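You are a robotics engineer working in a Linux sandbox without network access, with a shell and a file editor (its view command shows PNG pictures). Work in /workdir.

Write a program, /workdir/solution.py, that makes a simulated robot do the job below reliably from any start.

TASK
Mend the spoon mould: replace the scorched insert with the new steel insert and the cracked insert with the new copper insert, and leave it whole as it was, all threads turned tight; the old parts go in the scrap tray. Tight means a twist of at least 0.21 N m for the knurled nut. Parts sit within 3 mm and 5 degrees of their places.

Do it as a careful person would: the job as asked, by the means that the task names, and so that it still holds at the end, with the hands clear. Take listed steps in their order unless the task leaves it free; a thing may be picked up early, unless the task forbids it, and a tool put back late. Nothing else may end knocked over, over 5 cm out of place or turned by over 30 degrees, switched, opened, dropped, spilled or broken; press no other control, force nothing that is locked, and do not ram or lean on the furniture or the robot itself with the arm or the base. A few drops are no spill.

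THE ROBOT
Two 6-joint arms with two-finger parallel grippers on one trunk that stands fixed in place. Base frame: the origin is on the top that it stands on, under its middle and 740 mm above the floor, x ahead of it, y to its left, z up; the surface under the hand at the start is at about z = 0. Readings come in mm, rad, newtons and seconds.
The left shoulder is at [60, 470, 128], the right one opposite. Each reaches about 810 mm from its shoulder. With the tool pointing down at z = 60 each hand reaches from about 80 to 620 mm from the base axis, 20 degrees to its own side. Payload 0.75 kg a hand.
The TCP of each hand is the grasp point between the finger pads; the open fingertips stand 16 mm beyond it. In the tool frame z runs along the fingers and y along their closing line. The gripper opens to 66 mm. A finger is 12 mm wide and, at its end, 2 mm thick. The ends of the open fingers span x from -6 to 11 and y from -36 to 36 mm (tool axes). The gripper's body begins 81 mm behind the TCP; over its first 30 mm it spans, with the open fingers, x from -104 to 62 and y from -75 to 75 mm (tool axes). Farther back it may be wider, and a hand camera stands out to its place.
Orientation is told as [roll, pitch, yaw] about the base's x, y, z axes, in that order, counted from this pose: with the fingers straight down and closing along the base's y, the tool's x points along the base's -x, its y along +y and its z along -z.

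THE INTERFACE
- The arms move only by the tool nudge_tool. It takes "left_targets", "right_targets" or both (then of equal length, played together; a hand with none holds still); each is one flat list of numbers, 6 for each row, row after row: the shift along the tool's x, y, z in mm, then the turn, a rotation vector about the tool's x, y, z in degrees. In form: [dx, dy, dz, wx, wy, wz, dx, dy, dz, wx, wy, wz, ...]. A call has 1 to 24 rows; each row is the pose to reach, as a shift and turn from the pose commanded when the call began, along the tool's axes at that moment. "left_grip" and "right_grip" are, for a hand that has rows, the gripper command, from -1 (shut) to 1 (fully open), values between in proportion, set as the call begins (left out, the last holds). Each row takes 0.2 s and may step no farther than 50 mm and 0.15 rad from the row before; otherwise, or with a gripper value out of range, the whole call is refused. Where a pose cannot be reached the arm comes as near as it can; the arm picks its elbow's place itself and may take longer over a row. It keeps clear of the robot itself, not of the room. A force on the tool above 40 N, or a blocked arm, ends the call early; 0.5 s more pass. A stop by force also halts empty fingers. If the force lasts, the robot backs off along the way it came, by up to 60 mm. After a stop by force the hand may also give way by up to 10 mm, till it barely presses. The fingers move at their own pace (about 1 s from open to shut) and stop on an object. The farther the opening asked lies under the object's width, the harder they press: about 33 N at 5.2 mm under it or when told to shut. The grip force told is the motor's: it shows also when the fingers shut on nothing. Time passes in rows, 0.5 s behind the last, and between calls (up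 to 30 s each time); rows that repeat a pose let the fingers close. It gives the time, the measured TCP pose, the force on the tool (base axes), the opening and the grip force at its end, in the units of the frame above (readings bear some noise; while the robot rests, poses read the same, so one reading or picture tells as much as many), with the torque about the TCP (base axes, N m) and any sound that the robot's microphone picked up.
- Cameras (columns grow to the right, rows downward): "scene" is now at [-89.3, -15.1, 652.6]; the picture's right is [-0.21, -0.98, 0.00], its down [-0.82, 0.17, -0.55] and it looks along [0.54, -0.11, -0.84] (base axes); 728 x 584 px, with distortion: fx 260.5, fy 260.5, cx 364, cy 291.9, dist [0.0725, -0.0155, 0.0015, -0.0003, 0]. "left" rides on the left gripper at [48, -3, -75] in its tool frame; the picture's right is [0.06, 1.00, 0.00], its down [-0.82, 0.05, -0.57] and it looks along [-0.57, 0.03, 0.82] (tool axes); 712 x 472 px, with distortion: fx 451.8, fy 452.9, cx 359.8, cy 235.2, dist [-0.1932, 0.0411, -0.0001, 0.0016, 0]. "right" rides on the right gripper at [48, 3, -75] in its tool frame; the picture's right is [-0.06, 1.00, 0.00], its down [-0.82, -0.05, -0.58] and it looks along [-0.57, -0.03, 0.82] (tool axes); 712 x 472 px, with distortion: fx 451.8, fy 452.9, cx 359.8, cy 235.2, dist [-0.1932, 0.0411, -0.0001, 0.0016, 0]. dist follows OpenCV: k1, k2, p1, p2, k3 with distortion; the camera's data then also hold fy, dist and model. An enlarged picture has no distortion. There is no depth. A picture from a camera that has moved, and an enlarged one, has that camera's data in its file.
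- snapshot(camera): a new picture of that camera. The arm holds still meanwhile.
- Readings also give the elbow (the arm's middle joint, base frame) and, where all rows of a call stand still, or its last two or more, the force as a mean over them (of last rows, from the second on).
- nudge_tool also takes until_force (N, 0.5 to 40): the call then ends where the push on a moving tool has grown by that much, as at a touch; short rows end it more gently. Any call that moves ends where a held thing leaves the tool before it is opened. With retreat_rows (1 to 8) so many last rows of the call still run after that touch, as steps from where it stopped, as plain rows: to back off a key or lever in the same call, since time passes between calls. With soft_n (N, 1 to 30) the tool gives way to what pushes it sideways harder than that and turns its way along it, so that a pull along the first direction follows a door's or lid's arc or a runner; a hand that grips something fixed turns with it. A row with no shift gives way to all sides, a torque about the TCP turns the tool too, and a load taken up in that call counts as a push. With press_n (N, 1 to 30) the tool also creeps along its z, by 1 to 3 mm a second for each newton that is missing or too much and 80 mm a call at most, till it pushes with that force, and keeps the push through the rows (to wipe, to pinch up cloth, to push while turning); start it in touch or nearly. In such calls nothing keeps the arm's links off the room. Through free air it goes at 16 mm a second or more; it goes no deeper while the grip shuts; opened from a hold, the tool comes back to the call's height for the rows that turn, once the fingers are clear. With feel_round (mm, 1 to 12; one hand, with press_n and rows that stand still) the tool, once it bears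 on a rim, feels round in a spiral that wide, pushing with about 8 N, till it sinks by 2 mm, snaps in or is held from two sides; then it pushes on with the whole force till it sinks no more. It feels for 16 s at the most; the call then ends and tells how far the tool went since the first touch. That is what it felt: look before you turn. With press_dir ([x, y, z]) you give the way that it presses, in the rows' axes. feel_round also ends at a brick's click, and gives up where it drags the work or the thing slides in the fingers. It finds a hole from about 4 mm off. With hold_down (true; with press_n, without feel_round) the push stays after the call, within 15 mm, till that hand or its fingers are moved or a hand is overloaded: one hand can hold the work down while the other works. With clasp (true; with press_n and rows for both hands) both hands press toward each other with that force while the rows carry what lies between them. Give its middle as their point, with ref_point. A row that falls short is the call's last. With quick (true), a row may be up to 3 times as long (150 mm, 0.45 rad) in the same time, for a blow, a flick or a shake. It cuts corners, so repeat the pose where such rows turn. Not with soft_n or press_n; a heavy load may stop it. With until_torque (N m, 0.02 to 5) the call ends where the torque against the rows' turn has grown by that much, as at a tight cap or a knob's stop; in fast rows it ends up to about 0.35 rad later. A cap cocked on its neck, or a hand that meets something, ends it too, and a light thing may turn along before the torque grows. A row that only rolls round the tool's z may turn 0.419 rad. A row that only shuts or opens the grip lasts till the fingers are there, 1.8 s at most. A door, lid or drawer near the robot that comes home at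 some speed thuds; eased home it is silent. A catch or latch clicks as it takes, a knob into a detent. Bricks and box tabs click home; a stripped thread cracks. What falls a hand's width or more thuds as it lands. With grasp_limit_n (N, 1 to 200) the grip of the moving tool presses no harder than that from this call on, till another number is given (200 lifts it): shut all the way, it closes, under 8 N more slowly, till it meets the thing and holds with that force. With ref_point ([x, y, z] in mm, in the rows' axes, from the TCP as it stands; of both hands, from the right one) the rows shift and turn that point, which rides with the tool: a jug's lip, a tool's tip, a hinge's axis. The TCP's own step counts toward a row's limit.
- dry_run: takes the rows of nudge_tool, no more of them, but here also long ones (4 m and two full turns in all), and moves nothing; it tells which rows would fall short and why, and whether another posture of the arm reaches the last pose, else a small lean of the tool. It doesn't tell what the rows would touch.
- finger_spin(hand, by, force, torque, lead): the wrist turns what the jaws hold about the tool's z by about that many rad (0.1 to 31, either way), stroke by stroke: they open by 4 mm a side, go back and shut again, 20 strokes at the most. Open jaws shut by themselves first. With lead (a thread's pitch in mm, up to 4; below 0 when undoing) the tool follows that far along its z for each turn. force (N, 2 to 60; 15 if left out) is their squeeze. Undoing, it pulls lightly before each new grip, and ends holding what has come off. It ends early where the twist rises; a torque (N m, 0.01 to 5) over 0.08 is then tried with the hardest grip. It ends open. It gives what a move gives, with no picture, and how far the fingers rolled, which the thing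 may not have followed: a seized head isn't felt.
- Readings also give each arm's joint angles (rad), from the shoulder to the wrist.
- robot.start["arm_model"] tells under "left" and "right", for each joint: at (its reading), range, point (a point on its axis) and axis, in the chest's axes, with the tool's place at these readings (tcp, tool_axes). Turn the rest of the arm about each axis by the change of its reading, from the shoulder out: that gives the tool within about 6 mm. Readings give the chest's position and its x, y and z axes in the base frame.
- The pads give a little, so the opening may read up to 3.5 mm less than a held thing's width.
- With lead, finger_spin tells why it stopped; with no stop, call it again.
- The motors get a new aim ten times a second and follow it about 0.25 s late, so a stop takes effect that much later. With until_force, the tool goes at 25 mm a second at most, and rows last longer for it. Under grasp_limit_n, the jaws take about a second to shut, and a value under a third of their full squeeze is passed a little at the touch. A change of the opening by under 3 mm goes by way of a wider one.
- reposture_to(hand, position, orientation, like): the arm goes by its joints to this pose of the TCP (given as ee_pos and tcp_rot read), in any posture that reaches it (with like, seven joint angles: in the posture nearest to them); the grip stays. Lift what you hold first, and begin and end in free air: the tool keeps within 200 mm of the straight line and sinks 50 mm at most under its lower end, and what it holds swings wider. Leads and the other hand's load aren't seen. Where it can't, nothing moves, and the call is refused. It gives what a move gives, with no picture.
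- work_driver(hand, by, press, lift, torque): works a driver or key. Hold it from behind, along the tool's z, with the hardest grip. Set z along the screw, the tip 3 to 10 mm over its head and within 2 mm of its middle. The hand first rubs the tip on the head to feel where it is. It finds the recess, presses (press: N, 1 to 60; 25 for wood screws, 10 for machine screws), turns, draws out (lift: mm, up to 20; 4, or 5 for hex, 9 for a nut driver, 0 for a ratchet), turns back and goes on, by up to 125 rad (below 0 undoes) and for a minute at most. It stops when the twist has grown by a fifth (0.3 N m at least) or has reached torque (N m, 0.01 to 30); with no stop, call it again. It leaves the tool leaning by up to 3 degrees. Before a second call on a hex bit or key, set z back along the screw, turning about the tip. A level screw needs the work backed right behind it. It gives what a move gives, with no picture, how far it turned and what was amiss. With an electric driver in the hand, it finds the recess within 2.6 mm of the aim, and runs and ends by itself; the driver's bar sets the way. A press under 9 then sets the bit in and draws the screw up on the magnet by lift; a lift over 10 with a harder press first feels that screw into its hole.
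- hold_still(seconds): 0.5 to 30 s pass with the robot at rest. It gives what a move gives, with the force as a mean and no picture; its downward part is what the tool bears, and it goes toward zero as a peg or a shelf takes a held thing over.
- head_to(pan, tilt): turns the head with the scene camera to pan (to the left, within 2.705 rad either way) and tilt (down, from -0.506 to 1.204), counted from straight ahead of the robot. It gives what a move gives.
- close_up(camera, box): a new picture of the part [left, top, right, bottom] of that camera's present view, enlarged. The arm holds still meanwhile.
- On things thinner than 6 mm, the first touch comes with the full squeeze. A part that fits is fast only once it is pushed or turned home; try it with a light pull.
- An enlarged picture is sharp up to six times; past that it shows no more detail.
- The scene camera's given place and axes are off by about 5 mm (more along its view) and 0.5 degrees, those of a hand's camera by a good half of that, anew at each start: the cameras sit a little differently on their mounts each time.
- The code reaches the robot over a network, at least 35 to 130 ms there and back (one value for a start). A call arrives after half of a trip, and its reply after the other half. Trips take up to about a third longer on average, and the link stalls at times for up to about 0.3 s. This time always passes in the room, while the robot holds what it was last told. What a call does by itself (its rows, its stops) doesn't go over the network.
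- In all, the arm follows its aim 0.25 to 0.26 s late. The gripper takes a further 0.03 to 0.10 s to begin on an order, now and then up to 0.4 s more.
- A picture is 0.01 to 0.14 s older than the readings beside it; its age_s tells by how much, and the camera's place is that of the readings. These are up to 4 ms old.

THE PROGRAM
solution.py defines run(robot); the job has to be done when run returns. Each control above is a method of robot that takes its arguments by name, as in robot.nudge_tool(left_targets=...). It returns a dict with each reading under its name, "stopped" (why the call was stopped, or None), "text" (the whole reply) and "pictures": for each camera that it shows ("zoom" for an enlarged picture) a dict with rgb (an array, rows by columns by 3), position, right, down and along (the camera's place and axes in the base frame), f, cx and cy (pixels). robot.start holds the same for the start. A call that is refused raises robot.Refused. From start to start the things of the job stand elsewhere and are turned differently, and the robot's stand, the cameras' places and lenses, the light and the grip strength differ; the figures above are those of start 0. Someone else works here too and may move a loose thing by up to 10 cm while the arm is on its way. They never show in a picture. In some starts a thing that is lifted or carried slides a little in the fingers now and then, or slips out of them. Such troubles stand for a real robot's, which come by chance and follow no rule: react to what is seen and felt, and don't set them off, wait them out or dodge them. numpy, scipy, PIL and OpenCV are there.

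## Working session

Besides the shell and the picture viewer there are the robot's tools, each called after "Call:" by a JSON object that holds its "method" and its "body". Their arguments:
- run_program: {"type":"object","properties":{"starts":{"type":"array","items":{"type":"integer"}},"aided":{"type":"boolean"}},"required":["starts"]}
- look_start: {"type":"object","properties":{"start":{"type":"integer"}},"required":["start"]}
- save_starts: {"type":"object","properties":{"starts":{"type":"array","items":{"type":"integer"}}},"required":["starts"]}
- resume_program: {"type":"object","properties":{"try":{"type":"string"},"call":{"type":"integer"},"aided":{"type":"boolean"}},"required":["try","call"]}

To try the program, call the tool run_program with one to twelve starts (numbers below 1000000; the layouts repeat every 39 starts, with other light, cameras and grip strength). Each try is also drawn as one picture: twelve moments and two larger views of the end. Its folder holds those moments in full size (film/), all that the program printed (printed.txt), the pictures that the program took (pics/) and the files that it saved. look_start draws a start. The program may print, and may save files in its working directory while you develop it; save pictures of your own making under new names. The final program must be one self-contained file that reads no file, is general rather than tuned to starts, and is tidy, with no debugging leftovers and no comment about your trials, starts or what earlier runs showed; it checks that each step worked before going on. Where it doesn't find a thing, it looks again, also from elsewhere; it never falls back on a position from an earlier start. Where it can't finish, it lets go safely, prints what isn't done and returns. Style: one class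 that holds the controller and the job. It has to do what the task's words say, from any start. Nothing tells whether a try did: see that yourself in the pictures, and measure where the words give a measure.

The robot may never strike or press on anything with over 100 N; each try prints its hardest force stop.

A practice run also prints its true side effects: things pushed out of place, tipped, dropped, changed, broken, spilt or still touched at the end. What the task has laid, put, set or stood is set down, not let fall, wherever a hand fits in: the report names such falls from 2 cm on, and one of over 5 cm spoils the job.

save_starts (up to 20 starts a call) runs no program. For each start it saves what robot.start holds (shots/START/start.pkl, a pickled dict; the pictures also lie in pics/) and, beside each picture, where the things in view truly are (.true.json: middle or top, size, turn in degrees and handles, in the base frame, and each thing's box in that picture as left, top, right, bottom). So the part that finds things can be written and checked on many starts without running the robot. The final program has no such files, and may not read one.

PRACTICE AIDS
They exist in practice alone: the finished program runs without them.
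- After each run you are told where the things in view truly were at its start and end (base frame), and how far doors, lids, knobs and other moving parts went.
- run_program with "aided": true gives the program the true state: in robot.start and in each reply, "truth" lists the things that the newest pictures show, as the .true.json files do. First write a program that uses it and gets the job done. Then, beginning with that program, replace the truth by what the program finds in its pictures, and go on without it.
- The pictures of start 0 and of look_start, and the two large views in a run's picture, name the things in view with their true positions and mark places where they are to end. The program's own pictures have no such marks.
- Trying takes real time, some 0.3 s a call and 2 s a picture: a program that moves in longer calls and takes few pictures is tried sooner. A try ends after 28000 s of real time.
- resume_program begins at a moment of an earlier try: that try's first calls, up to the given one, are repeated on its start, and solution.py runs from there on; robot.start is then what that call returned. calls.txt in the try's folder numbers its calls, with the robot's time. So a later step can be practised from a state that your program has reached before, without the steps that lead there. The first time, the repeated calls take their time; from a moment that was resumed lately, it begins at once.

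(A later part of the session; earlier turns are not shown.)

```bash
cd /workdir; ls; ls runs | tail -5; wc -l src/*.py; cat dev/build.py
```

```text
dev
m.png
pics
runs
shots
solution.py
src
start0
031_start90
031_start92
031_start94
031_start95
031_start96
  566 src/a_vision.py
  167 src/b_arm.py
  298 src/c_parts.py
  215 src/d_control.py
  757 src/e_job.py
 2003 total
"""build.py final | dev [last] [exp] | resume RUN STEP [last] [exp]"""
import sys,glob,base64,zlib,os
src=''.join(open(f).read() for f in sorted(glob.glob('/workdir/src/[a-z]_*.py')))
a=sys.argv[1:]
if a[0]!='final':
    first,state,base=0,'',0
    if a[0]=='resume':
        first=int(a[2]); f=glob.glob(f'/workdir/runs/{a[1]}/ck_{first:02d}_*.pkl')[0]
        state=base64.b64encode(zlib.compress(open(f,'rb').read())).decode(); base=int(f[:-4].split('_')[-1]); print('try',a[1],'call',base); a=a[2:]
    src+=open('/workdir/dev/suffix.py').read()+f'FIRST,LAST,BASE,STATE={first},{int(a[1]) if len(a)>1 else 99},{base},{state!r}\n'
    if len(a)>2: src+=open(a[2]).read()
compile(src,'solution.py','exec'); open('/workdir/solution.py','w').write(src)
```

```bash
cd /workdir; cat src/a_vision.py
```

```text
"""Mends the spoon mould: opens it, changes both inserts and closes it again.

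Lengths are in mm and poses are 4 x 4 matrices in the base frame. Things are found by fitting
wire models of them to the edges in the camera pictures. The mould is the reference: each look
at it corrects where the cameras and hands are taken to be.
"""
from types import SimpleNamespace

import cv2
import numpy as np
from scipy.spatial.transform import Rotation

IDENTITY = np.eye(4)
DIRECTIONS = 12


# ---------------------------------------------------------------- poses

def pose(position=(0, 0, 0), rotation=IDENTITY[:3, :3]):
    result = np.eye(4)
    result[:3, :3], result[:3, 3] = rotation, position
    return result


def shift(x=0, y=0, z=0):
    return pose((x, y, z))


def turn(axis, degrees):
    return pose(rotation=Rotation.from_euler(axis, degrees, degrees=True).as_matrix())


def inverse(place):
    return pose(-place[:3, :3].T @ place[:3, 3], place[:3, :3].T)


def moved(place, points):
    return np.asarray(points, float) @ place[:3, :3].T + place[:3, 3]


def twists(vectors):
    """Poses from rows of shift and rotation vector."""
    result = np.tile(IDENTITY, (len(vectors), 1, 1))
    result[:, :3, :3] = Rotation.from_rotvec(vectors[:, 3:]).as_matrix()
    result[:, :3, 3] = vectors[:, :3]
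    return result


def rotation_vector(place):
    return Rotation.from_matrix(place[:3, :3]).as_rotvec()


def difference(goal, place):
    """Shift and rotation vector from a pose to a goal, in the axes that both are given in."""
    return np.r_[goal[:3, 3] - place[:3, 3], rotation_vector(goal @ inverse(place))]


def yaw_of(place):
    return np.degrees(np.arctan2(place[1, 0], place[0, 0]))


def tilt_of(place):
    return np.degrees(np.arccos(np.clip(place[2, 2], -1, 1)))


def level(place, z):
    """The same place and heading, lying flat at height z."""
    return shift(place[0, 3], place[1, 3], z) @ turn("z", yaw_of(place))


# ---------------------------------------------------------------- wire models

def polyline(corners, z, closed=True):
    points = [(x, y, z) for x, y in corners]
    return list(zip(points, points[1:] + points[:1] if closed else points[1:]))


def rectangle(length, width, x=0):
    return [(x + i * length / 2, j * width / 2) for i, j in ((-1, -1), (1, -1), (1, 1), (-1, 1))]


def circle(radius, x=0, sides=24):
    angles = np.arange(sides) * 2 * np.pi / sides
    return list(zip(x + radius * np.cos(angles), radius * np.sin(angles)))


def prism(corners, low, high):
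    uprights = [((x, y, low), (x, y, high)) for x, y in corners]
    return polyline(corners, low) + polyline(corners, high) + uprights


def model(lines, boxes=(), posts=()):
    """Points and directions along the edges of a thing, and the solids that it is made of.

    Boxes are (length, width, low, high, x, y). Posts are upright cylinders, given as
    (radius, low, high, x), whose outline counts as an edge.
    """
    points, steps = [], []
    for start, end in np.array(lines, float):
        count = max(1, round(np.linalg.norm(end - start) / 1.2))
        points.append(start + np.outer((np.arange(count) + 0.5) / count, end - start))
        steps.append(np.tile((end - start) / count, (count, 1)))
    return SimpleNamespace(points=np.vstack(points), steps=np.vstack(steps), boxes=boxes, posts=posts)


def bolster_model():
    lines = prism(rectangle(250, 90), 0, 21) + prism(rectangle(180, 63), 21, 29)
    for side in (-1, 1):
        lines += polyline(rectangle(73.6, 44, 43 * side), 29)
        lines += polyline(circle(4, 102 * side, 12), 21) + polyline(circle(3, 102 * side, 12), 79.5)
    return model(lines, boxes=[(250, 90, 0, 21, 0, 0), (180, 63, 21, 29, 0, 0)],
                 posts=[(4, 21, 78.5, -102), (4, 21, 78.5, 102)])


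def insert_model():
    """The spoon's bowl lies toward +x."""
    angles = np.radians(np.linspace(-147.4, 147.4, 30))
    cavity = [*zip(5.3 + 20.5 * np.cos(angles), 13 * np.sin(angles)), (-26, 4.5), (-26, -4.5)]
    lines = prism(rectangle(72, 42), 0, 7) + prism(rectangle(64, 34), 7, 23) + polyline(cavity, 23)
    return model(lines, boxes=[(72, 42, 0, 7, 0, 0), (64, 34, 7, 23, 0, 0)])


def bar_lines():
    """What the frame and the plate have in common: a bar with a hole for each stud."""
    holes = [polyline(circle(4.75, x, 16), z) for x in (-102, 102) for z in (0, 16)]
    return sum(holes, prism(rectangle(240, 56), 0, 16))


def frame_model():
    lines, boxes = bar_lines(), [(20.3, 56, 0, 16, 0, 0)]
    for side in (-1, 1):
        lines += prism(rectangle(65.7, 36.1, 43 * side), 0, 16)
        boxes += [(44.15, 56, 0, 16, 97.925 * side, 0), (240, 9.95, 0, 16, 0, 23.025 * side)]
    return model(lines, boxes)


def plate_model():
    lines = bar_lines()
    for radius, z in ((21, 16), (21, 19.7), (11, 19.7), (11, 25), (6, 25)):
        lines += polyline(circle(radius, sides=36), z)
    return model(lines, [(240, 56, 0, 16, 0, 0)], posts=[(21, 16, 19.7, 0), (11, 19.7, 25, 0)])


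def nut_model():
    lines = []
    for radius, z in ((4.3, 0), (9, 0), (9, 5), (14.7, 5), (14.7, 17), (4.3, 17)):
        lines += polyline(circle(radius, sides=36 if radius > 5 else 16), z)
    return model(lines, posts=[(9, 0, 5, 0), (14.7, 5, 17, 0)])


def tray_model():
    lines, boxes = [], []
    for side in (-1, 1):
        for inset, z in ((0, 30), (3, 30), (0, 0)):
            x, y = side * (65 - inset), side * (85 - inset)
            lines += [((x, -73, z), (x, 73, z)), ((-53, y, z), (53, y, z))]
        boxes += [(3, 170, 0, 30, 63.5 * side, 0), (130, 3, 0, 30, 0, 83.5 * side)]
    return model(lines, boxes + [(130, 170, 0, 4, 0, 0)])


def fingers_model():
    """Edges of the wide open fingers that the hand camera sees, in the tool frame."""
    lines = []
    for side in (-1, 1):
        lines += [((7.7, 33.15 * side, 16.15), (-0.7, 33.0 * side, 16.25)),
                  ((-1.8, 33.1 * side, 15.0), (-19.1, 37.0 * side, -45)),
                  ((8.6, 35.9 * side, 15.3), (17.2, 51.5 * side, -25))]
    return model(lines)


BOLSTER, INSERT, FRAME, PLATE = bolster_model(), insert_model(), frame_model(), plate_model()
NUT, TRAY, FINGERS = nut_model(), tray_model(), fingers_model()
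BOARD = model(polyline(rectangle(620, 190), 6))
GRIPPER = SimpleNamespace(boxes=[(56, 110, -40, 16, 0, 0), (76, 120, -250, -40, 0, 0)], posts=[])


def hides(shape, points, eye):
    """Which points the solids of a shape hide from the eye, all in the shape's frame."""
    skin = 0.15
    rays = eye - points
    rays[np.abs(rays) < 1e-9] = 1e-9
    hidden = np.zeros(len(points), bool)
    for length, width, low, high, x, y in shape.boxes:
        near = ([x - length / 2 + skin, y - width / 2 + skin, low + skin] - points) / rays
        far = ([x + length / 2 - skin, y + width / 2 - skin, high - skin] - points) / rays
        hidden |= (np.maximum(np.minimum(near, far).max(1), 1e-4)
                   < np.minimum(np.maximum(near, far).min(1), 1))
    for radius, low, high, x in shape.posts:
        offset = points[:, :2] - [x, 0]
        a, b = (rays[:, :2] ** 2).sum(1), (offset * rays[:, :2]).sum(1)
        root = np.sqrt(np.maximum(b * b - a * ((offset ** 2).sum(1) - (radius - skin) ** 2), 0))
        near, far = (low + skin - points[:, 2]) / rays[:, 2], (high - skin - points[:, 2]) / rays[:, 2]
        enter = np.maximum((-b - root) / a, np.minimum(near, far))
        leave = np.minimum((root - b) / a, np.maximum(near, far))
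        hidden |= np.maximum(enter, 1e-4) < np.minimum(leave, 1)
    return hidden


def visible_edges(pieces, eye, screens=()):
    """Edge points and directions of placed shapes that neither they nor the screens hide."""
    points, steps = [], []
    for shape, place in pieces:
        points.append(moved(place, shape.points))
        steps.append(shape.steps @ place[:3, :3].T)
        for radius, low, high, x in shape.posts:
            toward = moved(inverse(place), eye)[:2] - [x, 0]
            spread = np.arccos(min(1, radius / np.linalg.norm(toward)))
            for angle in np.arctan2(toward[1], toward[0]) + np.array([-spread, spread]):
                side = [(x + radius * np.cos(angle), radius * np.sin(angle), z)
                        for z in np.arange(low + 0.5, high)]
                points.append(moved(place, side))
                steps.append(np.tile(place[:3, 2], (len(side), 1)))
    points, steps = np.vstack(points), np.vstack(steps)
    for shape, place in [*pieces, *screens]:
        seen = ~hides(shape, moved(inverse(place), points), moved(inverse(place), eye))
        points, steps = points[seen], steps[seen]
    return points, steps


# ---------------------------------------------------------------- pictures

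def make_view(picture):
    axes = np.array([picture["right"], picture["down"], picture["along"]]).T
    height, width = picture["rgb"].shape[:2]
    return SimpleNamespace(
        rgb=picture["rgb"], width=width, height=height, masked=np.zeros((height, width), bool),
        focal=np.array([picture["f"], picture.get("fy", picture["f"])]),
        centre=np.array([picture["cx"], picture["cy"]]),
        lens=np.array(picture.get("dist", np.zeros(5)), float),
        pose=pose(picture["position"], Rotation.from_matrix(axes).as_matrix()))


def project(view, points):
    """Pixels of points given in the camera's frame."""
    depth = np.maximum(points[..., 2], 1.0)
    x, y = points[..., 0] / depth, points[..., 1] / depth
    k1, k2, p1, p2, k3 = view.lens
    r2 = np.minimum(x * x + y * y, 2.5)
    gain = 1 + r2 * (k1 + r2 * (k2 + r2 * k3))
    return np.stack([x * gain + 2 * p1 * x * y + p2 * (r2 + 2 * x * x),
                     y * gain + p1 * (r2 + 2 * y * y) + 2 * p2 * x * y], -1) * view.focal + view.centre


def pixels_of(view, points):
    return project(view, moved(inverse(view.pose), points))


def on_plane(view, pixels, z):
    """Where pixels of a picture lie on the level plane at height z."""
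    rays = cv2.undistortPoints(((pixels - view.centre) / view.focal)[None], np.eye(3), view.lens)
    rays = np.c_[rays.reshape(-1, 2), np.ones(len(pixels))] @ view.pose[:3, :3].T
    return view.pose[:2, 3] + rays[:, :2] * (z - view.pose[2, 3]) / np.minimum(rays[:, 2:], -1e-3)


def mask_fingers(view, mount, opening):
    outline = np.array([(-23.8, 6.4, -45), (-12.6, 3.3, -14.4), (-1.4, 0.1, 16.2), (8.5, 0.1, 16.2),
                        (8.5, 2.2, 16.2), (12.6, 11, -4.4), (16.8, 19.9, -25)])
    mask = np.zeros(view.masked.shape, np.uint8)
    for side in (-1, 1):
        pixels = project(view, moved(inverse(mount), (outline + [0, opening / 2, 0]) * [1, side, 1]))
        border = view.width / 2 + side * (view.width / 2 + 50)
        corners = np.vstack([pixels, (border, pixels[-1, 1] - 15), (border, view.height + 50)])
        cv2.fillPoly(mask, [np.round(corners).astype(np.int32)], 1)
    view.masked = cv2.dilate(mask, np.ones((7, 7), np.uint8)) > 0


def find_edges(view, known=False):
    """Adds the picture's edge points and, by direction, a map of the one nearest to each pixel.

    Edges at the pixels that are marked as known are left out.
    """
    image = cv2.GaussianBlur(255 * (view.rgb.astype(np.float32) / 255) ** 0.7, (0, 0), 1.0)
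    gx, gy = cv2.Scharr(image, cv2.CV_32F, 1, 0) / 32, cv2.Scharr(image, cv2.CV_32F, 0, 1) / 32
    xx, xy, yy = (gx * gx).sum(2), (gx * gy).sum(2), (gy * gy).sum(2)
    slope = np.sqrt(((xx + yy) / 2 + np.hypot((xx - yy) / 2, xy)) / 3)
    xx, xy, yy = (cv2.GaussianBlur(part, (0, 0), 1.0) for part in (xx, xy, yy))
    angle = 0.5 * np.arctan2(2 * xy, xx - yy)
    nx, ny = np.cos(angle), np.sin(angle)
    rows, columns = np.indices(slope.shape, np.float32)
    behind, ahead = (cv2.remap(slope, columns + side * nx, rows + side * ny, cv2.INTER_LINEAR,
                               borderMode=cv2.BORDER_REPLICATE) for side in (-1, 1))
    floor = max(1.1, 3 * np.median(slope))
    ridge = (slope > floor) & (slope >= ahead) & (slope > behind) & ~(view.masked | known)
    _, labels, stats, _ = cv2.connectedComponentsWithStats(ridge.astype(np.uint8))
    ridge &= stats[labels, cv2.CC_STAT_AREA] >= 6
    rows, columns = np.nonzero(ridge)
    peak = 0.5 * (behind - ahead)[ridge] / ((behind + ahead - 2 * slope)[ridge] - 1e-6)
    view.normals = np.c_[nx[ridge], ny[ridge]]
    view.edges = np.c_[columns, rows] + peak[:, None] * view.normals
    view.strength = np.sqrt(np.minimum(slope[ridge] / (4 * floor), 1))
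    view.nearest = np.zeros((DIRECTIONS, *slope.shape), np.int32)
    for index in range(DIRECTIONS):
        off = (angle[ridge] - index * np.pi / DIRECTIONS + np.pi / 2) % np.pi - np.pi / 2
        chosen = np.flatnonzero(np.abs(off) < np.radians(18))
        if len(chosen):
            seeds = np.ones(slope.shape, np.uint8)
            seeds[rows[chosen], columns[chosen]] = 0
            _, labels = cv2.distanceTransformWithLabels(seeds, cv2.DIST_L2, 5,
                                                        labelType=cv2.DIST_LABEL_PIXEL)
            view.nearest[index] = chosen[np.clip(labels - 1, 0, len(chosen) - 1)]
    return view


def colour_mask(view, colour):
    hue, saturation, value = cv2.split(cv2.cvtColor(cv2.blur(view.rgb, (3, 3)), cv2.COLOR_RGB2HSV))
    if colour == "black":
        return value < 0.7 * np.median(value)
    if colour == "grey":
        return saturation < 85
    low, high, least = {"blue": (96, 124, 65), "green": (55, 92, 55), "red": (-10, 8, 120),
                        "copper": (4, 19, 50), "brown": (5, 26, 65)}[colour]
    return ((hue.astype(int) - low) % 180 <= high - low) & (saturation > least) & (value > 25)


def pixel_index(view, points):
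    """Rows and columns of the pixels at which points are seen."""
    pixels = np.clip(pixels_of(view, points), 0, [view.width - 1, view.height - 1])
    return tuple(pixels.round().astype(int).T[::-1])


def colour_share(view, colour, shape, place):
    """How much of the middle of a placed shape has the colour."""
    low, high = shape.points.min(0), shape.points.max(0)
    grid = low + (high - low) * np.mgrid[0.12:0.88:19j, 0.12:0.88:9j, 0.1:0.95:4j].reshape(3, -1).T
    grid = grid[hides(shape, grid, moved(inverse(place), view.pose[:3, 3]))]
    return colour_mask(view, colour)[pixel_index(view, moved(place, grid))].mean()


# ---------------------------------------------------------------- fitting models to pictures

def direction_index(vectors):
    angles = np.arctan2(vectors[..., 1], vectors[..., 0])
    return np.round(angles * DIRECTIONS / np.pi).astype(int) % DIRECTIONS


def thin_out(view, points, steps, count, margin):
    """At most about so many of the edge points, spread evenly over the picture."""
    pixels = project(view, points)
    lengths = np.linalg.norm(project(view, points + steps) - pixels, axis=1)
    inside = (pixels > -margin) & (pixels < np.array([view.width, view.height]) + margin)
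    run = np.cumsum(lengths * (inside.all(1) & (points[:, 2] > 20)))
    keep = np.diff(np.floor(np.r_[0, run] / max(2, run.max(initial=0) / count))) > 0
    return points[keep], steps[keep]


def match(view, motions, points, steps):
    """Pairs the edge points, after each of the motions, with like edges of the picture."""
    rotations = motions[:, :3, :3].transpose(0, 2, 1)
    points = points @ rotations + motions[:, None, :3, 3]
    pixels = project(view, points)
    along = project(view, points + 0.2 * steps @ rotations) - pixels
    along /= np.linalg.norm(along, axis=-1, keepdims=True) + 1e-12
    across = np.stack([-along[..., 1], along[..., 0]], -1)
    columns = np.clip(np.round(pixels[..., 0]).astype(int), 0, view.width - 1)
    rows = np.clip(np.round(pixels[..., 1]).astype(int), 0, view.height - 1)
    seen = ((columns > 2) & (columns < view.width - 3) & (rows > 2) & (rows < view.height - 3)
            & ~view.masked[rows, columns])
    partner = view.nearest[direction_index(across), rows, columns]
    offset = view.edges[partner] - pixels
    miss = (offset * across).sum(-1)
    distance2 = miss ** 2 + np.maximum(np.abs((offset * along).sum(-1)) - 1, 0) ** 2
    return SimpleNamespace(points=points, pixels=pixels, across=across, miss=miss, seen=seen,
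                           distance2=distance2, weight=view.strength[partner] * seen)


def fit(view, pieces, pivot, spread, screens=(), tries=2000):
    """The motion that best lays placed shapes onto the picture's edges, and its score (0 to 1).

    The motion is expected to be of the size of spread: three shifts along, and three turns in
    degrees about, the axes of the pivot. Screens are placed shapes that may hide the pieces.
    """
    to_camera = inverse(view.pose)
    axes = to_camera @ pivot
    spread = np.r_[spread[:3], np.radians(spread[3:])]

    def motions(guesses):
        return axes @ twists(guesses * spread) @ inverse(axes)

    def edges(guess, count, margin):
        motion = view.pose @ motions(guess[None])[0] @ to_camera
        points, steps = visible_edges([(shape, motion @ place) for shape, place in pieces],
                                      view.pose[:3, 3], screens)
        back = to_camera @ inverse(motion)
        return thin_out(view, moved(back, points), steps @ back[:3, :3].T, count, margin)

    def agreement(pairs, width):
        seen = pairs.seen.sum(1)
        total = (pairs.weight * np.exp(-pairs.distance2 / (2 * width ** 2))).sum(1)
        return total / np.maximum(seen, max(20, 0.7 * np.median(seen)))

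    def improve(guesses, points, steps, widths):
        for width in widths:
            pairs = match(view, motions(guesses), points, steps)
            slopes = np.stack([((project(view, pairs.points + 0.01 * axis) - pairs.pixels)
                                * pairs.across).sum(-1) * 100 for axis in axes[:3, :3].T], -1)
            levers = (pairs.points - axes[:3, 3]) @ axes[:3, :3] - (guesses * spread)[:, None, :3]
            jacobian = np.concatenate([slopes, np.cross(levers, slopes)], -1) * spread
            weight = pairs.weight / (width + pairs.distance2 / width) ** 2 * min(1, 80 / len(points))
            weighted = (jacobian * weight[..., None]).transpose(0, 2, 1)
            pull = weighted @ pairs.miss[..., None] - guesses[..., None]
            guesses = guesses + np.linalg.solve(weighted @ jacobian + np.eye(6), pull)[..., 0]
        scores = agreement(pairs, 1.3)
        best = np.argmax(scores - 0.002 * (guesses ** 2).sum(1))
        return guesses[best], scores[best]

    points, steps = edges(np.zeros(6), 320, 40)
    if len(points) < 20 or not len(view.edges):
        return IDENTITY, 0.0
    guesses = np.random.default_rng(0).normal(size=(tries, 6))
    guesses[0] = 0
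    rough = np.concatenate([agreement(match(view, motions(batch), points[::2], steps[::2]), 5)
                            for batch in np.array_split(guesses, 1 + tries // 1000)])
    guesses = guesses[np.r_[0, np.argsort(-rough)[:min(30, tries // 20)]]]
    guess, _ = improve(guesses, points, steps, (6, 5, 4, 3, 3, 2.5, 2, 2, 1.5, 1.5, 1.2, 1.2))
    points, steps = edges(guess, 1200, 40)
    if len(points) < 20:
        return IDENTITY, 0.0
    guess, score = improve(guess[None], points, steps, (2, 1.5, 1.2, 1, 1, 0.8, 0.8, 0.8))
    return view.pose @ motions(guess[None])[0] @ to_camera, score


def refine(view, shape, place, pivot, spreads, screens=(), tries=2000):
    """The fitted pose of one shape and its score; later spreads are tried while the fit is poor."""
    results = []
    for spread in spreads:
        spread = (*spread[:5], 0) if shape is NUT else spread
        motion, score = fit(view, [(shape, place)], pivot, spread, screens, tries)
        results.append((motion @ place, score))
        if score > 0.55:
            break
    return max(results, key=score_of)


def evidence(view, points, steps):
    """The share of these edges that a picture shows, and that in the direction where it is least."""
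    points, steps = moved(inverse(view.pose), points), steps @ view.pose[:3, :3]
    pairs = match(view, IDENTITY[None], *thin_out(view, points, steps, 2000, 0))
    found = (pairs.weight * np.exp(-pairs.distance2 / 3.4))[0]
    weights = (pairs.across[0] @ np.array(circle(1)).T) ** 4 * pairs.seen.T
    return found.sum() / max(20, pairs.seen.sum()), (found @ weights / (weights.sum(0) + 1)).min()


def score_of(result):
    return result[1]


def merit_of(result):
    return result[2]


def without(view, things):
    """A copy of the view that lacks the edges of these things, each a list of placed shapes."""
    known = np.zeros(view.masked.shape, np.uint8)
    for pieces in things:
        motion, score = fit(view, pieces, pieces[0][1], (2, 2, 1, 0.5, 0.5, 1), tries=400)
        if score > 0.4:
            pieces = [(shape, motion @ place) for shape, place in pieces]
            known[pixel_index(view, visible_edges(pieces, view.pose[:3, 3])[0])] = 1
    return find_edges(SimpleNamespace(**vars(view)), cv2.dilate(known, np.ones((5, 5), np.uint8)) > 0)


# ---------------------------------------------------------------- searching pictures

def edge_plane(view, z, colour, cell, border, barred=()):
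    """The picture's edges that border on a colour, laid onto the level plane at height z.

    For each direction there is a map of how close the plane's cells are to such an edge.
    """
    near = cv2.dilate(colour_mask(view, colour).astype(np.uint8), np.ones((7, 7), np.uint8))
    chosen = near[tuple(np.clip(view.edges.astype(int), 0, None).T[::-1])] > 0
    spots = on_plane(view, view.edges, z)
    along = on_plane(view, view.edges + view.normals[:, ::-1] * [1, -1], z) - spots
    chosen &= (spots > [-100, -620]).all(1) & (spots < [620, 520]).all(1)
    for block in barred:
        chosen &= gap(spots, block) > 0
    if not chosen.any():
        return None
    spots, directions = spots[chosen], direction_index(along[chosen])
    origin = spots.min(0) - border
    cells = np.round((spots - origin) / cell).astype(int)
    maps = []
    for index in range(DIRECTIONS):
        seeds = np.ones(cells.max(0) + int(border / cell), np.uint8)
        seeds[tuple(cells[(directions - index + 1) % DIRECTIONS <= 2].T)] = 0
        maps.append(np.exp(-np.minimum(cv2.distanceTransform(seeds, cv2.DIST_L2, 3), 9) ** 2 / 3))
    return SimpleNamespace(spots=spots, origin=origin, cell=cell, maps=maps)


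def slide(plane, points, steps, corner, extent):
    """How many points of an outline lie on edges, for each place of it within a rectangle."""
    starts = np.round((points[:, :2] + corner - plane.origin) / plane.cell).astype(int)
    total = np.zeros((extent / plane.cell).astype(int) + 1, np.float32)
    for (i, j), index in zip(starts, direction_index(steps)):
        total += plane.maps[index][i:i + total.shape[0], j:j + total.shape[1]]
    return total


def peak_of(scores):
    return np.array(np.unravel_index(np.argmax(scores), scores.shape))


def sweep(view, shape, top, floor, colour, count):
    """Rough poses, best first, of a shape that lies flat near the height floor.

    Its edges at the height top are slid and turned over the picture.
    """
    on_top = np.abs(shape.points[:, 2] - top) < 0.1
    every = max(1, on_top.sum() // 70)
    points, steps = shape.points[on_top][::every], shape.steps[on_top][::every]
    radius = np.linalg.norm(points[:, :2], axis=1).max()
    cell = max(1.5, radius / 50)
    plane = edge_plane(view, floor + top, colour, cell, radius + 4 * cell)
    if plane is None:
        return []
    corner, best, best_yaw = plane.spots.min(0), 0, 0
    for yaw in np.arange(0, 360 if shape is INSERT else 180, np.degrees(2 * cell / radius)):
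        rotation = turn("z", yaw)
        total = slide(plane, moved(rotation, points), moved(rotation, steps), corner,
                      np.ptp(plane.spots, axis=0))
        best, best_yaw = np.maximum(best, total), np.where(total > best, yaw, best_yaw)
    found = []
    while len(found) < count and best.max() > 0.3 * len(points):
        i, j = peak = peak_of(best)
        found.append(shift(*(corner + peak * cell), floor) @ turn("z", best_yaw[i, j]))
        cv2.circle(best, (int(j), int(i)), int(20 / cell), 0, -1)
    return found


def sweep_tumbled(view, shape, stances, colour, barred, count):
    """Rough poses, best first, of a shape that lies in one of the stances, with any heading.

    Only their direction from the camera is found, not their distance.
    """
    eye, height, tile = view.pose[:3, 3], 35, 120
    middle = (shape.points.min(0) + shape.points.max(0)) / 2
    radius = np.linalg.norm(shape.points - middle, axis=1).max()
    cell = np.clip(radius / 18, 1.5, 3.5)
    plane = edge_plane(view, height, colour, cell, 2 * radius + 2 * tile, barred)
    if plane is None:
        return []
    coarse = SimpleNamespace(points=shape.points[::3], steps=3 * shape.steps[::3], boxes=shape.boxes,
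                             posts=shape.posts)
    turns = [turn("z", yaw) @ stance @ shift(*-middle) for stance in stances
             for yaw in np.arange(0, 360, np.degrees(2.5 * cell / radius))]
    corners, crowds = np.unique(plane.spots // tile * tile, axis=0, return_counts=True)
    found, extent = [], np.full(2, tile)
    for corner in corners[np.argsort(-crowds)[:min(12, (crowds > 30).sum())]]:
        centre = np.r_[corner + tile / 2, height]
        slant = (centre - eye) / (centre - eye)[2]
        for place in turns:
            points, steps = visible_edges([(coarse, place)], eye - centre)
            points = points - points[:, 2:] * (points + centre - eye) / (points + centre - eye)[:, 2:]
            steps = steps - steps[:, 2:] * slant
            keep = np.diff(np.r_[0, np.cumsum(np.linalg.norm(steps, axis=1))] // (radius / 6)) > 0
            points, steps = points[keep], steps[keep]
            main_direction = np.linalg.eigh(steps.T @ steps)[1][:, 2]
            lengthwise = np.abs(steps @ main_direction) > 0.9 * np.linalg.norm(steps, axis=1)
            shares = [slide(plane, points[some], steps[some], corner, extent) / max(1, some.sum())
                      for some in (lengthwise, ~lengthwise)]
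            merit = (np.sqrt(shares[0] * shares[1]) - 0.4) * len(points) ** 0.5
            found.append((shift(*(corner + peak_of(merit) * cell), height) @ place, merit.max()))
    chosen, alike = [], [20, 20, 20, 0.5, 0.5, 0.5]
    for place, _ in sorted(found, key=score_of, reverse=True)[:40 * count]:
        if all(np.linalg.norm(difference(place, other) / alike) > 1 for other in chosen):
            chosen.append(place)
    return chosen[:count]
```

```bash
cd /workdir; cat src/b_arm.py src/c_parts.py
```

```text
# ---------------------------------------------------------------- the arms

JOINTS = [0, 1, 3, 4, 5, 6]
SLACK = np.array([2.7, 15.5, 6.0, 2.0, 2.8, 3.2]) / 1000
SCATTER = np.array([1.2, 2.0, 2.0, 2.5, 3.0, 4.0]) / 1000
DOUBT = np.r_[np.radians([0.6, 0.5, 0.6, 1.8, 1.5, 2.4]), 4, 4, 1.5]
STILL = 0.0003
ROLL_LIMIT = 2.92
HAND_LENGTH, WRIST_REACH, LADEN_REACH, CLEAR_HEIGHT = 200, 588, 562, 105
POINTING_DOWN = turn("y", 180)
FROM_ABOVE = turn("x", 180)


def make_arm(side, start):
    """An arm's kinematics, with room for what is learnt about it while it works."""
    links, chest = start["arm_model"][side], np.array(start["chest position"])
    axes = np.array(links["axis"])[JOINTS]
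    sign = 1 if side == "left" else -1
    camera = np.array([[0.0598 * sign, 0.9982, 0], [-0.8169, 0.0489 * sign, -0.5746],
                       [-0.5736, 0.0343 * sign, 0.8184]]).T
    pivots = np.array(links["point"])[JOINTS] + chest
    tool_axes = Rotation.from_matrix(np.array(links["tool_axes"]).T).as_matrix()
    return SimpleNamespace(
        side=side, zero=np.array(links["at"])[JOINTS], limits=np.array(links["range"])[JOINTS],
        axes=axes / np.linalg.norm(axes, axis=1)[:, None], pivots=pivots, shoulder=pivots[1],
        tool=pose(links["tcp"] + chest, tool_axes),
        mount=pose((47.65, -2.9 * sign, -75.6), Rotation.from_matrix(camera).as_matrix()),
        rest=shift(300, 440 * sign, 220) @ POINTING_DOWN,
        aim=None, angles=None, sag=np.zeros(6), slack=SLACK.copy(),
        empty_sag=None, bias=np.zeros(6), offset=np.zeros(3), calibrated=False, sighted=False,
        anchored=False, resting=False, held=None, in_hand=None, width=0, makeshift=False)


def forward(arm, angles):
    """The tool's pose and its Jacobian at these joint angles."""
    rotations = Rotation.from_rotvec(arm.axes * (angles - arm.zero)[:, None]).as_matrix()
    place, axes, pivots = IDENTITY, [], []
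    for axis, pivot, rotation in zip(arm.axes, arm.pivots, rotations):
        axes.append(place[:3, :3] @ axis)
        pivots.append(moved(place, pivot))
        place = place @ pose(pivot - rotation @ pivot, rotation)
    place = place @ arm.tool
    return place, np.hstack([np.cross(axes, place[:3, 3] - np.array(pivots)), axes]).T


def solve(arm, goal, angles):
    """The joint angles near the given ones that bring the tool to the goal."""
    for _ in range(40):
        place, jacobian = forward(arm, angles)
        step = np.linalg.lstsq(jacobian, difference(goal, place), rcond=None)[0]
        angles = angles + step * min(1, 0.4 / (np.abs(step).max() + 1e-12))
        if np.abs(step).max() < 1e-5:
            break
    return angles


def wrist_roll(arm, hands):
    """The bearing of upright hands from the shoulder, and their turn from the wrist's middle."""
    toward = hands[..., :2, 3] - arm.shoulder[:2]
    bearing = np.arctan2(toward[..., 1], toward[..., 0])
    return bearing, (np.arctan2(hands[..., 1, 0], hands[..., 0, 0]) - bearing) % (2 * np.pi) - np.pi


def posture(arm, goal):
    """Joint angles for a goal, with the elbow up and the wrist's roll within half a turn."""
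    bearing, roll = wrist_roll(arm, goal)
    seed = np.array([bearing * arm.axes[0, 2], 0.3, 1.5, 0, 1.3, roll * np.sign(arm.axes[5, 2])])
    angles = solve(arm, goal, seed)
    angles[5] = (angles[5] + np.pi) % (2 * np.pi) - np.pi
    return angles


def leaned(arm, goal):
    """The goal, with the tool leaning outward as far as the arm needs to reach it.

    A heavy load shortens the reach: in a stretched arm, friction reads as a large force.
    """
    reach = LADEN_REACH if arm.held and arm.held.long else WRIST_REACH
    for _ in range(40):
        toward = arm.shoulder - moved(goal, (0, 0, -HAND_LENGTH))
        if np.linalg.norm(toward) < reach:
            break
        axis = np.cross(toward, goal[:3, 2])
        lean = Rotation.from_rotvec(axis / np.linalg.norm(axis) * 0.01).as_matrix()
        goal = pose(goal[:3, 3], lean @ goal[:3, :3])
    return goal


def distance_from(arm, places):
    return np.linalg.norm(places[..., :2, 3] - (arm.shoulder + arm.offset)[:2], axis=-1)


def best_step(slopes, miss):
    """The step of joints that promises the least miss, given that any joint that moves scatters."""
    options = []
    for choice in range(1, 64):
        chosen = (choice >> np.arange(6)) % 2 > 0
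        step = np.zeros(6)
        step[chosen] = np.linalg.lstsq(slopes[:, chosen], miss, rcond=0.01)[0]
        cost = ((miss - slopes @ step) ** 2).sum() + 0.5 * ((slopes * SCATTER * chosen) ** 2).sum()
        options.append((cost, choice, step))
    return min(options)[2]


def hand_at(arm, angles):
    return shift(*arm.offset) @ forward(arm, angles)[0]


def in_reach(arm, hand):
    """A pose of the hand in the arm's own terms, leaning if it has to."""
    return leaned(arm, shift(*-arm.offset) @ hand)


def can_reach(arm, hand):
    """Whether the hand gets to a pose with little lean, a bent wrist and no joint at its end."""
    angles = posture(arm, in_reach(arm, hand))
    spare = np.minimum(angles - arm.limits[:, 0], arm.limits[:, 1] - angles)
    return (np.linalg.norm(difference(hand, hand_at(arm, angles)) * [1, 1, 1, 10, 10, 10]) < 1.5
            and spare.min() > 0.12 and angles[4] > 0.4)


def off_mast(hand):
    """The nearest pose at which the gripper can turn without meeting the head's mast."""
    distance = np.linalg.norm(hand[:2, 3])
    return shift(*(hand[:2, 3] * max(0, 200 / distance - 1))) @ hand


def plan(arm, goals, pace):
    """Joint angles that take the hand along straight lines through the goals, pace apart."""
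    path = [arm.angles]
    for goal in goals:
        goal = in_reach(arm, goal)
        first, last = path[-1], posture(arm, goal)
        start, slopes = forward(arm, first)
        line, way = goal[:3, 3] - start[:3, 3], last - first
        count = np.ceil(max(np.linalg.norm(line) / pace, np.linalg.norm(slopes[3:] @ way) / 0.1, 0.1))
        shares = np.arange(1, count + 1) / count
        if count > 2 and pace > 10:
            shares = np.r_[0.3 / count, shares[:-1], 1 - 0.4 / count, 1 - 0.1 / count, 1]
        for share in shares:
            between = first + share * way
            place = pose(start[:3, 3] + share * line, forward(arm, between)[0][:3, :3])
            path.append(solve(arm, leaned(arm, place), between))
    return path[1:]


def as_rows(start, aims):
    """The same poses, with more between them where a step is too long for one row."""
    rows = []
    for before, after in zip([start, *aims], aims):
        step = difference(inverse(before) @ after, IDENTITY)
        count = int(max(np.linalg.norm(step[:3]) / 48, np.linalg.norm(step[3:]) / 0.14)) + 1
        rows.extend(before @ twists(np.outer(np.arange(1, count + 1) / count, step)))
    return rows


def shoulder_step(arm, angles, rise):
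    """The turn of the shoulder alone that raises the tool by that much."""
    return np.eye(6)[1] * rise / forward(arm, angles)[1][2, 1]


def poised(arm, hand, height):
    """The pose above a hand's pose from which the shoulder alone brings it down there."""
    angles = posture(arm, in_reach(arm, hand))
    return hand_at(arm, angles + shoulder_step(arm, angles, height))


# ---------------------------------------------------------------- the parts and room for them

BOARD_TOP, TRAY_FLOOR = 6, 4
TABLE_VIEWS = [((240, -70, 0), 480), ((270, 130, 0), 300), ((240, -260, 0), 300)]
PITCH, THREAD_LENGTH = 1.25, 7.5
SNUG, TIGHT = 0.3, 0.6
STROKE = PITCH * ROLL_LIMIT / np.pi
AMPLE_ROOM = 25
LOOKOUT = shift(17, 0, -60)
ATTEMPTS = 10


def opening_for(width):
    return min(66, width + 14)


def make_part(name, shape, colour, seat=None):
    """A loose thing; one with a seat, given in the mould's frame, starts out in it.

    Its entry is the height over the seat at which it first meets the mould.
    """
    size, width, grip, entry = next(values for kind, *values in (
        (NUT, (30, 30, 17), 29, (0, 0, 19), 18.6), (INSERT, (72, 42, 23), 34, (-3, 0, 27), 7),
        (PLATE, (240, 56, 16), 56, (-3, 0, 19.5), 34.6), (FRAME, (240, 56, 16), 56, (-3, 0, 19.5), 50.6),
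        (TRAY, (130, 170, 30), 0, (0, 0, 0), 0)) if kind is shape)
    return SimpleNamespace(
        name=name, shape=shape, colour=colour, size=np.array(size, float), width=width, entry=entry,
        long=size[0] > 100, reach=535 if size[0] > 100 else 570, opening=opening_for(width),
        grip=shift(*grip) @ FROM_ABOVE, seat=seat, seated=seat is not None, lost=False, place=None,
        spot=None, arm=None)


def footprint(part):
    """Points round the underside of a part and along its middle."""
    x, y = (np.linspace(-side / 2, side / 2, 2 + int(side / 11)) for side in part.size[:2])
    return np.array([*((i, j, 0) for i in x for j in y[[0, -1]]), *((i, 0, 0) for i in x[2:-2:2]),
                     *((i, j, 0) for i in x[[0, -1]] for j in y[1:-1])])


def middle_of(part):
    return shift(z=part.size[2] / 2)


def hand_outline(opening):
    """A few points on the outside of the gripper, in the tool frame."""
    fingers = [(x, opening / 2 + 2 + 0.43 * (16 - z), z) for x in (-6, 11) for z in (16, 6, -6, -20)]
    points = np.array(fingers + [(x, opening / 2 + 42, -30) for x in (-25, 25)]
                      + [(-35, 75, -81), (35, 75, -81), (62, 20, -66), (-80, 25, -81), (-125, 25, -81),
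                         (-45, 45, -200), (45, 45, -200)])
    return np.vstack([points, points * [1, -1, 1]])


def obstacle(place, half, top, radius=0, bottom=-np.inf):
    """An upright block of that half size, grown all round by the radius."""
    return SimpleNamespace(place=level(place, 0), half=np.array(half), radius=radius,
                           top=top, bottom=bottom)


def outline_of(part):
    return obstacle(part.place, part.size[:2] / 2, 0)


def blocks_of(part, place):
    """The room that a part takes up, and that which the fingers need beside it."""
    top = place[2, 3] + part.size[2]
    if part.shape is NUT:
        return [obstacle(place, (0, 0), top, 28)]
    return [obstacle(place, part.size[:2] / 2, top), obstacle(place, (12, part.opening / 2 + 10), top)]


def gap(points, block):
    """Level distance of points from an obstacle; below zero within it."""
    beyond = np.abs((points[..., :2] - block.place[:2, 3]) @ block.place[:2, :2]) - block.half
    outside = np.linalg.norm(np.maximum(beyond, 0), axis=-1)
    return outside + np.minimum(beyond.max(-1), 0) - block.radius


def distance_to(place, blocks):
    return min(gap(place[:3, 3], block) for block in blocks)


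def placed(places, points):
    return points @ places[:, :3, :3].transpose(0, 2, 1) + places[:, None, :3, 3]


def clearance(places, points, blocks):
    """For each of the places, how far these points of a thing stay from the obstacles."""
    points = placed(places, points)
    room = np.full(len(places), np.inf)
    for block in blocks:
        low_enough = points[..., 2] < block.top + 6
        room = np.minimum(room, np.where(low_enough, gap(points, block), np.inf).min(1))
    return room


def hand_room(arm, hands, part, blocks):
    """By how much the hand, at each of these poses on a part, is within reach and clear of obstacles."""
    distance = distance_from(arm, hands)
    spare_reach, spare_roll = part.reach - distance, ROLL_LIMIT - np.abs(wrist_roll(arm, hands)[1])
    return np.min([3 * spare_reach, 13 + spare_reach / 2, distance - 170, 100 * spare_roll,
                   clearance(hands, hand_outline(part.opening), blocks)], axis=0)


def free_spots(part, holds, blocks, board):
    """Places where the part lies flat and each (arm, grip) can hold it, and the room they leave."""
    x, y, yaw = (values.ravel() for values in np.mgrid[0:420:10, -380:300:10, 0:360:15])
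    spots = twists(np.c_[x, y, 0 * x, 0 * x, 0 * x, np.radians(yaw)])
    spots = spots[(clearance(spots, np.zeros((1, 3)), blocks) > part.size[1] / 2)
                  & np.all([distance_from(arm, spots) < part.reach for arm, _ in holds], axis=0)]
    points = placed(spots, footprint(part))
    off_board = gap(points, obstacle(board, (310, 95), BOARD_TOP))
    room = np.minimum(np.maximum(off_board.min(1), -off_board.max(1)) + 5, points[..., 0].min(1) + 30)
    spots[:, 2, 3] = BOARD_TOP * (off_board.max(1) < 0)
    spots, room = spots[room > 12], room[room > 12]
    room = np.minimum(room, clearance(spots, footprint(part), blocks))
    spots, room = spots[room > 0], room[room > 0]
    for arm, grip in holds:
        room = np.minimum(room, hand_room(arm, spots @ grip, part, blocks))
    return spots[room > 0], np.minimum(room[room > 0], AMPLE_ROOM)


def effort(spots, place):
    """A small cost for carrying a part far, or turning it much, from a place to the spots."""
    turning = 1 - spots[:, :2, 0] @ place[:2, 0]
    return 0.015 * np.linalg.norm(spots[:, :2, 3] - place[:2, 3], axis=1) + 0.5 * turning


def best_pair(part, spots, room, place):
    """Two of the spots that leave the most room for two like parts, and that room."""
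    costs = effort(spots, place)
    order = np.argsort(costs - room)[:6000]
    spots, room, costs = spots[order], room[order], costs[order]
    best = -np.inf, None, None, 0
    for first in range(0, len(spots), 1 + len(spots) // 120):
        apart = clearance(spots, footprint(part), blocks_of(part, spots[first]))
        both = np.minimum(np.minimum(room, room[first]), apart + 5)
        worth = both - costs - costs[first]
        second = np.argmax(worth)
        if worth[second] > best[0]:
            best = worth[second], spots[first], spots[second], both[second]
    return best[1:]


def robot_obstacles(arms):
    """The head's mast and the feet of the arms."""
    return [obstacle(IDENTITY, (0, 0), 700, 55),
            *(obstacle(pose(arm.shoulder), (0, 0), 300, 100) for arm in arms)]


def leaflet_obstacles(board):
    """The leaflet that leans behind the board, and the ground in front of it."""
    back = np.sign(board[0, 1])
    return [obstacle(board @ shift(y=back * 300), (310, 200), 0),
            obstacle(board @ shift(y=back * 380), (310, 200), 300)]


def require(condition, trouble):
    if not condition:
        raise RuntimeError(trouble)


# ---------------------------------------------------------------- parts that have tumbled

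def solids_of(shape, place):
    """The blocks that a placed shape is made of; a tilted one is boxed in as a whole."""
    if tilt_of(place) > 5:
        points = moved(inverse(level(place, 0)) @ place, shape.points)
        low, high = points.min(0), points.max(0)
        return [obstacle(level(place, 0) @ pose((low + high) / 2), (high - low)[:2] / 2, high[2])]
    z = place[2, 3]
    return ([obstacle(place @ shift(x, y), (length / 2, width / 2), z + high, 0, z + low)
             for length, width, low, high, x, y in shape.boxes]
            + [obstacle(place @ shift(x), (0, 0), z + high, radius, z + low)
               for radius, low, high, x in shape.posts])


def air(points, blocks):
    """How far points are from the nearest of the obstacles; below zero within one."""
    nearest, z = np.inf, points[..., 2]
    for block in blocks:
        upright = np.maximum(z - block.top, block.bottom - z)
        nearest = np.minimum(nearest, np.maximum(gap(points, block), upright))
    return nearest


def stances_of(part):
    """Ways in which a dropped part can lie, apart from its heading."""
    pitches = [0] if part.shape is NUT else [0, 12] if part.long else range(0, 90, 20)
    most = 80 if part.shape is FRAME else 180
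    return [turn("y", pitch) @ turn("x", roll) for pitch in pitches
            for roll in np.arange(-most, most, 20 / np.cos(np.radians(pitch)))]


def along_sight(shape, place, eye, rises, blocks):
    """A pose, raised along the line of sight by each of the rises, and the air round the shape there."""
    ray = (eye - place[:3, 3]) / (eye - place[:3, 3])[2]
    places = np.array([shift(*ray * rise) @ place for rise in rises])
    points = np.vstack([shape.points[::3] * [scale, scale, 1] for scale in (1, 0.6, 0.25)])
    return places, air(placed(places, points), blocks)


def resting_poses(shape, place, eye, blocks):
    """The poses on the line of sight through a pose at which the shape may lie on something."""
    places, room = along_sight(shape, place, eye, range(80, -50, -2), blocks)
    sunk = (room < -2).mean(1)
    first, last = np.argmax(sunk > 0), np.flatnonzero(sunk < 0.02).max(initial=0)
    return places[[first, last] if last > first + 5 else [(first + last) // 2]]


def grounded(shape, place, eye, blocks):
    """A measured pose, with its distance from the eye corrected so that it neither floats nor sinks."""
    rises = np.arange(-12, 13)
    places, room = along_sight(shape, place, eye, rises, blocks)
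    return places[np.argmin(np.abs(room.min(1)) + 0.3 * np.abs(rises))]


def tipping(down):
    """The least turn that makes a direction point straight down."""
    return pose(rotation=Rotation.align_vectors([(0, 0, -1)], [down])[0].as_matrix())


def at_rest(part, blocks):
    """A loose part's pose on what it lies on. An insert with nothing to lean on lies on a face."""
    place, middle = part.place, moved(part.place, middle_of(part)[:3, 3])
    points = moved(place, part.shape.points)
    ground = np.max([block.top * (gap(points, block) < 3) for block in blocks], axis=0)
    if part.shape is INSERT and np.ptp(ground) == 0:
        faces = [(0, 0, -4), (0, 0, 4), (0, -4, 1), (0, 4, 1), (-4, 0, 1), (4, 0, 1)] @ place[:3, :3].T
        place = pose(middle) @ tipping(faces[np.argmin(faces[:, 2])]) @ pose(-middle) @ place
    return grounded(part.shape, place, place[:3, 3] + [0, 0, 1], blocks)


def pinches(part):
    """Each width at which the fingers can close on a part, with the grips that do so."""
    flatwise, ends = turn("x", 90), (-22, 0, 22)
    if part.shape is NUT:
        middles = {29: [shift(z=z) @ turn("z", yaw) for z in (8, 13) for yaw in range(0, 180, 15)]}
    elif part.long:
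        middles = {56: [shift(x, 0, 8) for x in ends],
                   16: [shift(x, y, 8) @ flatwise for x in ends for y in (-18, 18)]}
    else:
        middles = {34: [shift(x, 0, 14) for x in ends], 42: [shift(x, 0, 7) for x in ends],
                   23: [shift(x, y, 11.5) @ flatwise for x in ends for y in (-7, 7)]}
    swings = np.array([turn("z", spin) @ turn("y", angle) @ shift(-3.5, 0, -12)
                       for spin in (0, 180) for angle in range(0, 360, 10)])
    return [(width, np.concatenate([middle @ swings for middle in some]))
            for width, some in middles.items()]


def hand_skin(width):
    """Points all over the gripper and the room it closes through, and the margin each needs."""
    opening = opening_for(width)
    fingers = [(x, side * y, 16 - back) for back in range(0, 50, 5) for side in (-1, 1)
               for x in np.linspace(-1.5 - 0.36 * back, 8.5 + 0.2 * back, 3)
               for y in np.linspace(width / 2 + 1 + 0.1 * back, opening / 2 + 2 + 0.43 * back, 4)]
    body = [line for length, breadth, x, low, high in (
        (50, opening + 84, 0, -81, -32), (70, 150, 0, -111, -81), (32, 40, 46, -111, -66),
        (90, 50, -80, -111, -81), (90, 90, 0, -200, -111))
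        for line in prism(rectangle(length, breadth, x), low, high)]
    points = np.vstack([fingers, model(body).points[::10]])
    return points, 0.05 * np.linalg.norm(points[:, ::2] - [3.5, 16], axis=1)


def hand_air(hands, width, blocks):
    """How far the open hand, at each of the poses, stays from the obstacles."""
    points, margins = hand_skin(width)
    return (air(placed(hands, points), blocks) - margins).min(1)


def way_in(hands, width, blocks):
    """The same for the whole way from which the hand comes to each of the poses."""
    stages = (LOOKOUT, shift(z=-25), IDENTITY)
    return np.min([hand_air(hands @ stage, width, blocks) for stage in stages], axis=0)


def righting(part, grips, width, most_lean=85):
    """For each grip, the stance nearest to upright in which the hand can put the part down.

    Also returns a cost for how far that stance and the hand are from upright.
    """
    lean, bearing = (np.radians(values.ravel()) for values in np.mgrid[0:most_lean:3, 0:360:10])
    downs = np.c_[np.sin(lean) * np.cos(bearing), np.sin(lean) * np.sin(bearing), np.cos(lean)]
    points, margins = hand_skin(width)
    hand_depth = (downs @ points.T + margins).max(1)
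    stances, costs = [], []
    for grip in grips:
        in_part = downs @ grip[:3, :3].T
        depth = (in_part @ part.shape.points[::3].T).max(1)
        tilt = np.degrees(np.arccos(np.clip(-in_part[:, 2], -1, 1)))
        sunk = np.maximum(hand_depth + 1 - depth + in_part @ grip[:3, 3], 0)
        cost = tilt + 0.3 * np.degrees(lean) + 100 * sunk
        best = np.argmin(cost)
        tipped = tipping(in_part[best])
        stances.append(shift(*-(tipped @ middle_of(part))[:2, 3], depth[best]) @ tipped)
        costs.append(cost[best])
    return stances, np.array(costs)
```

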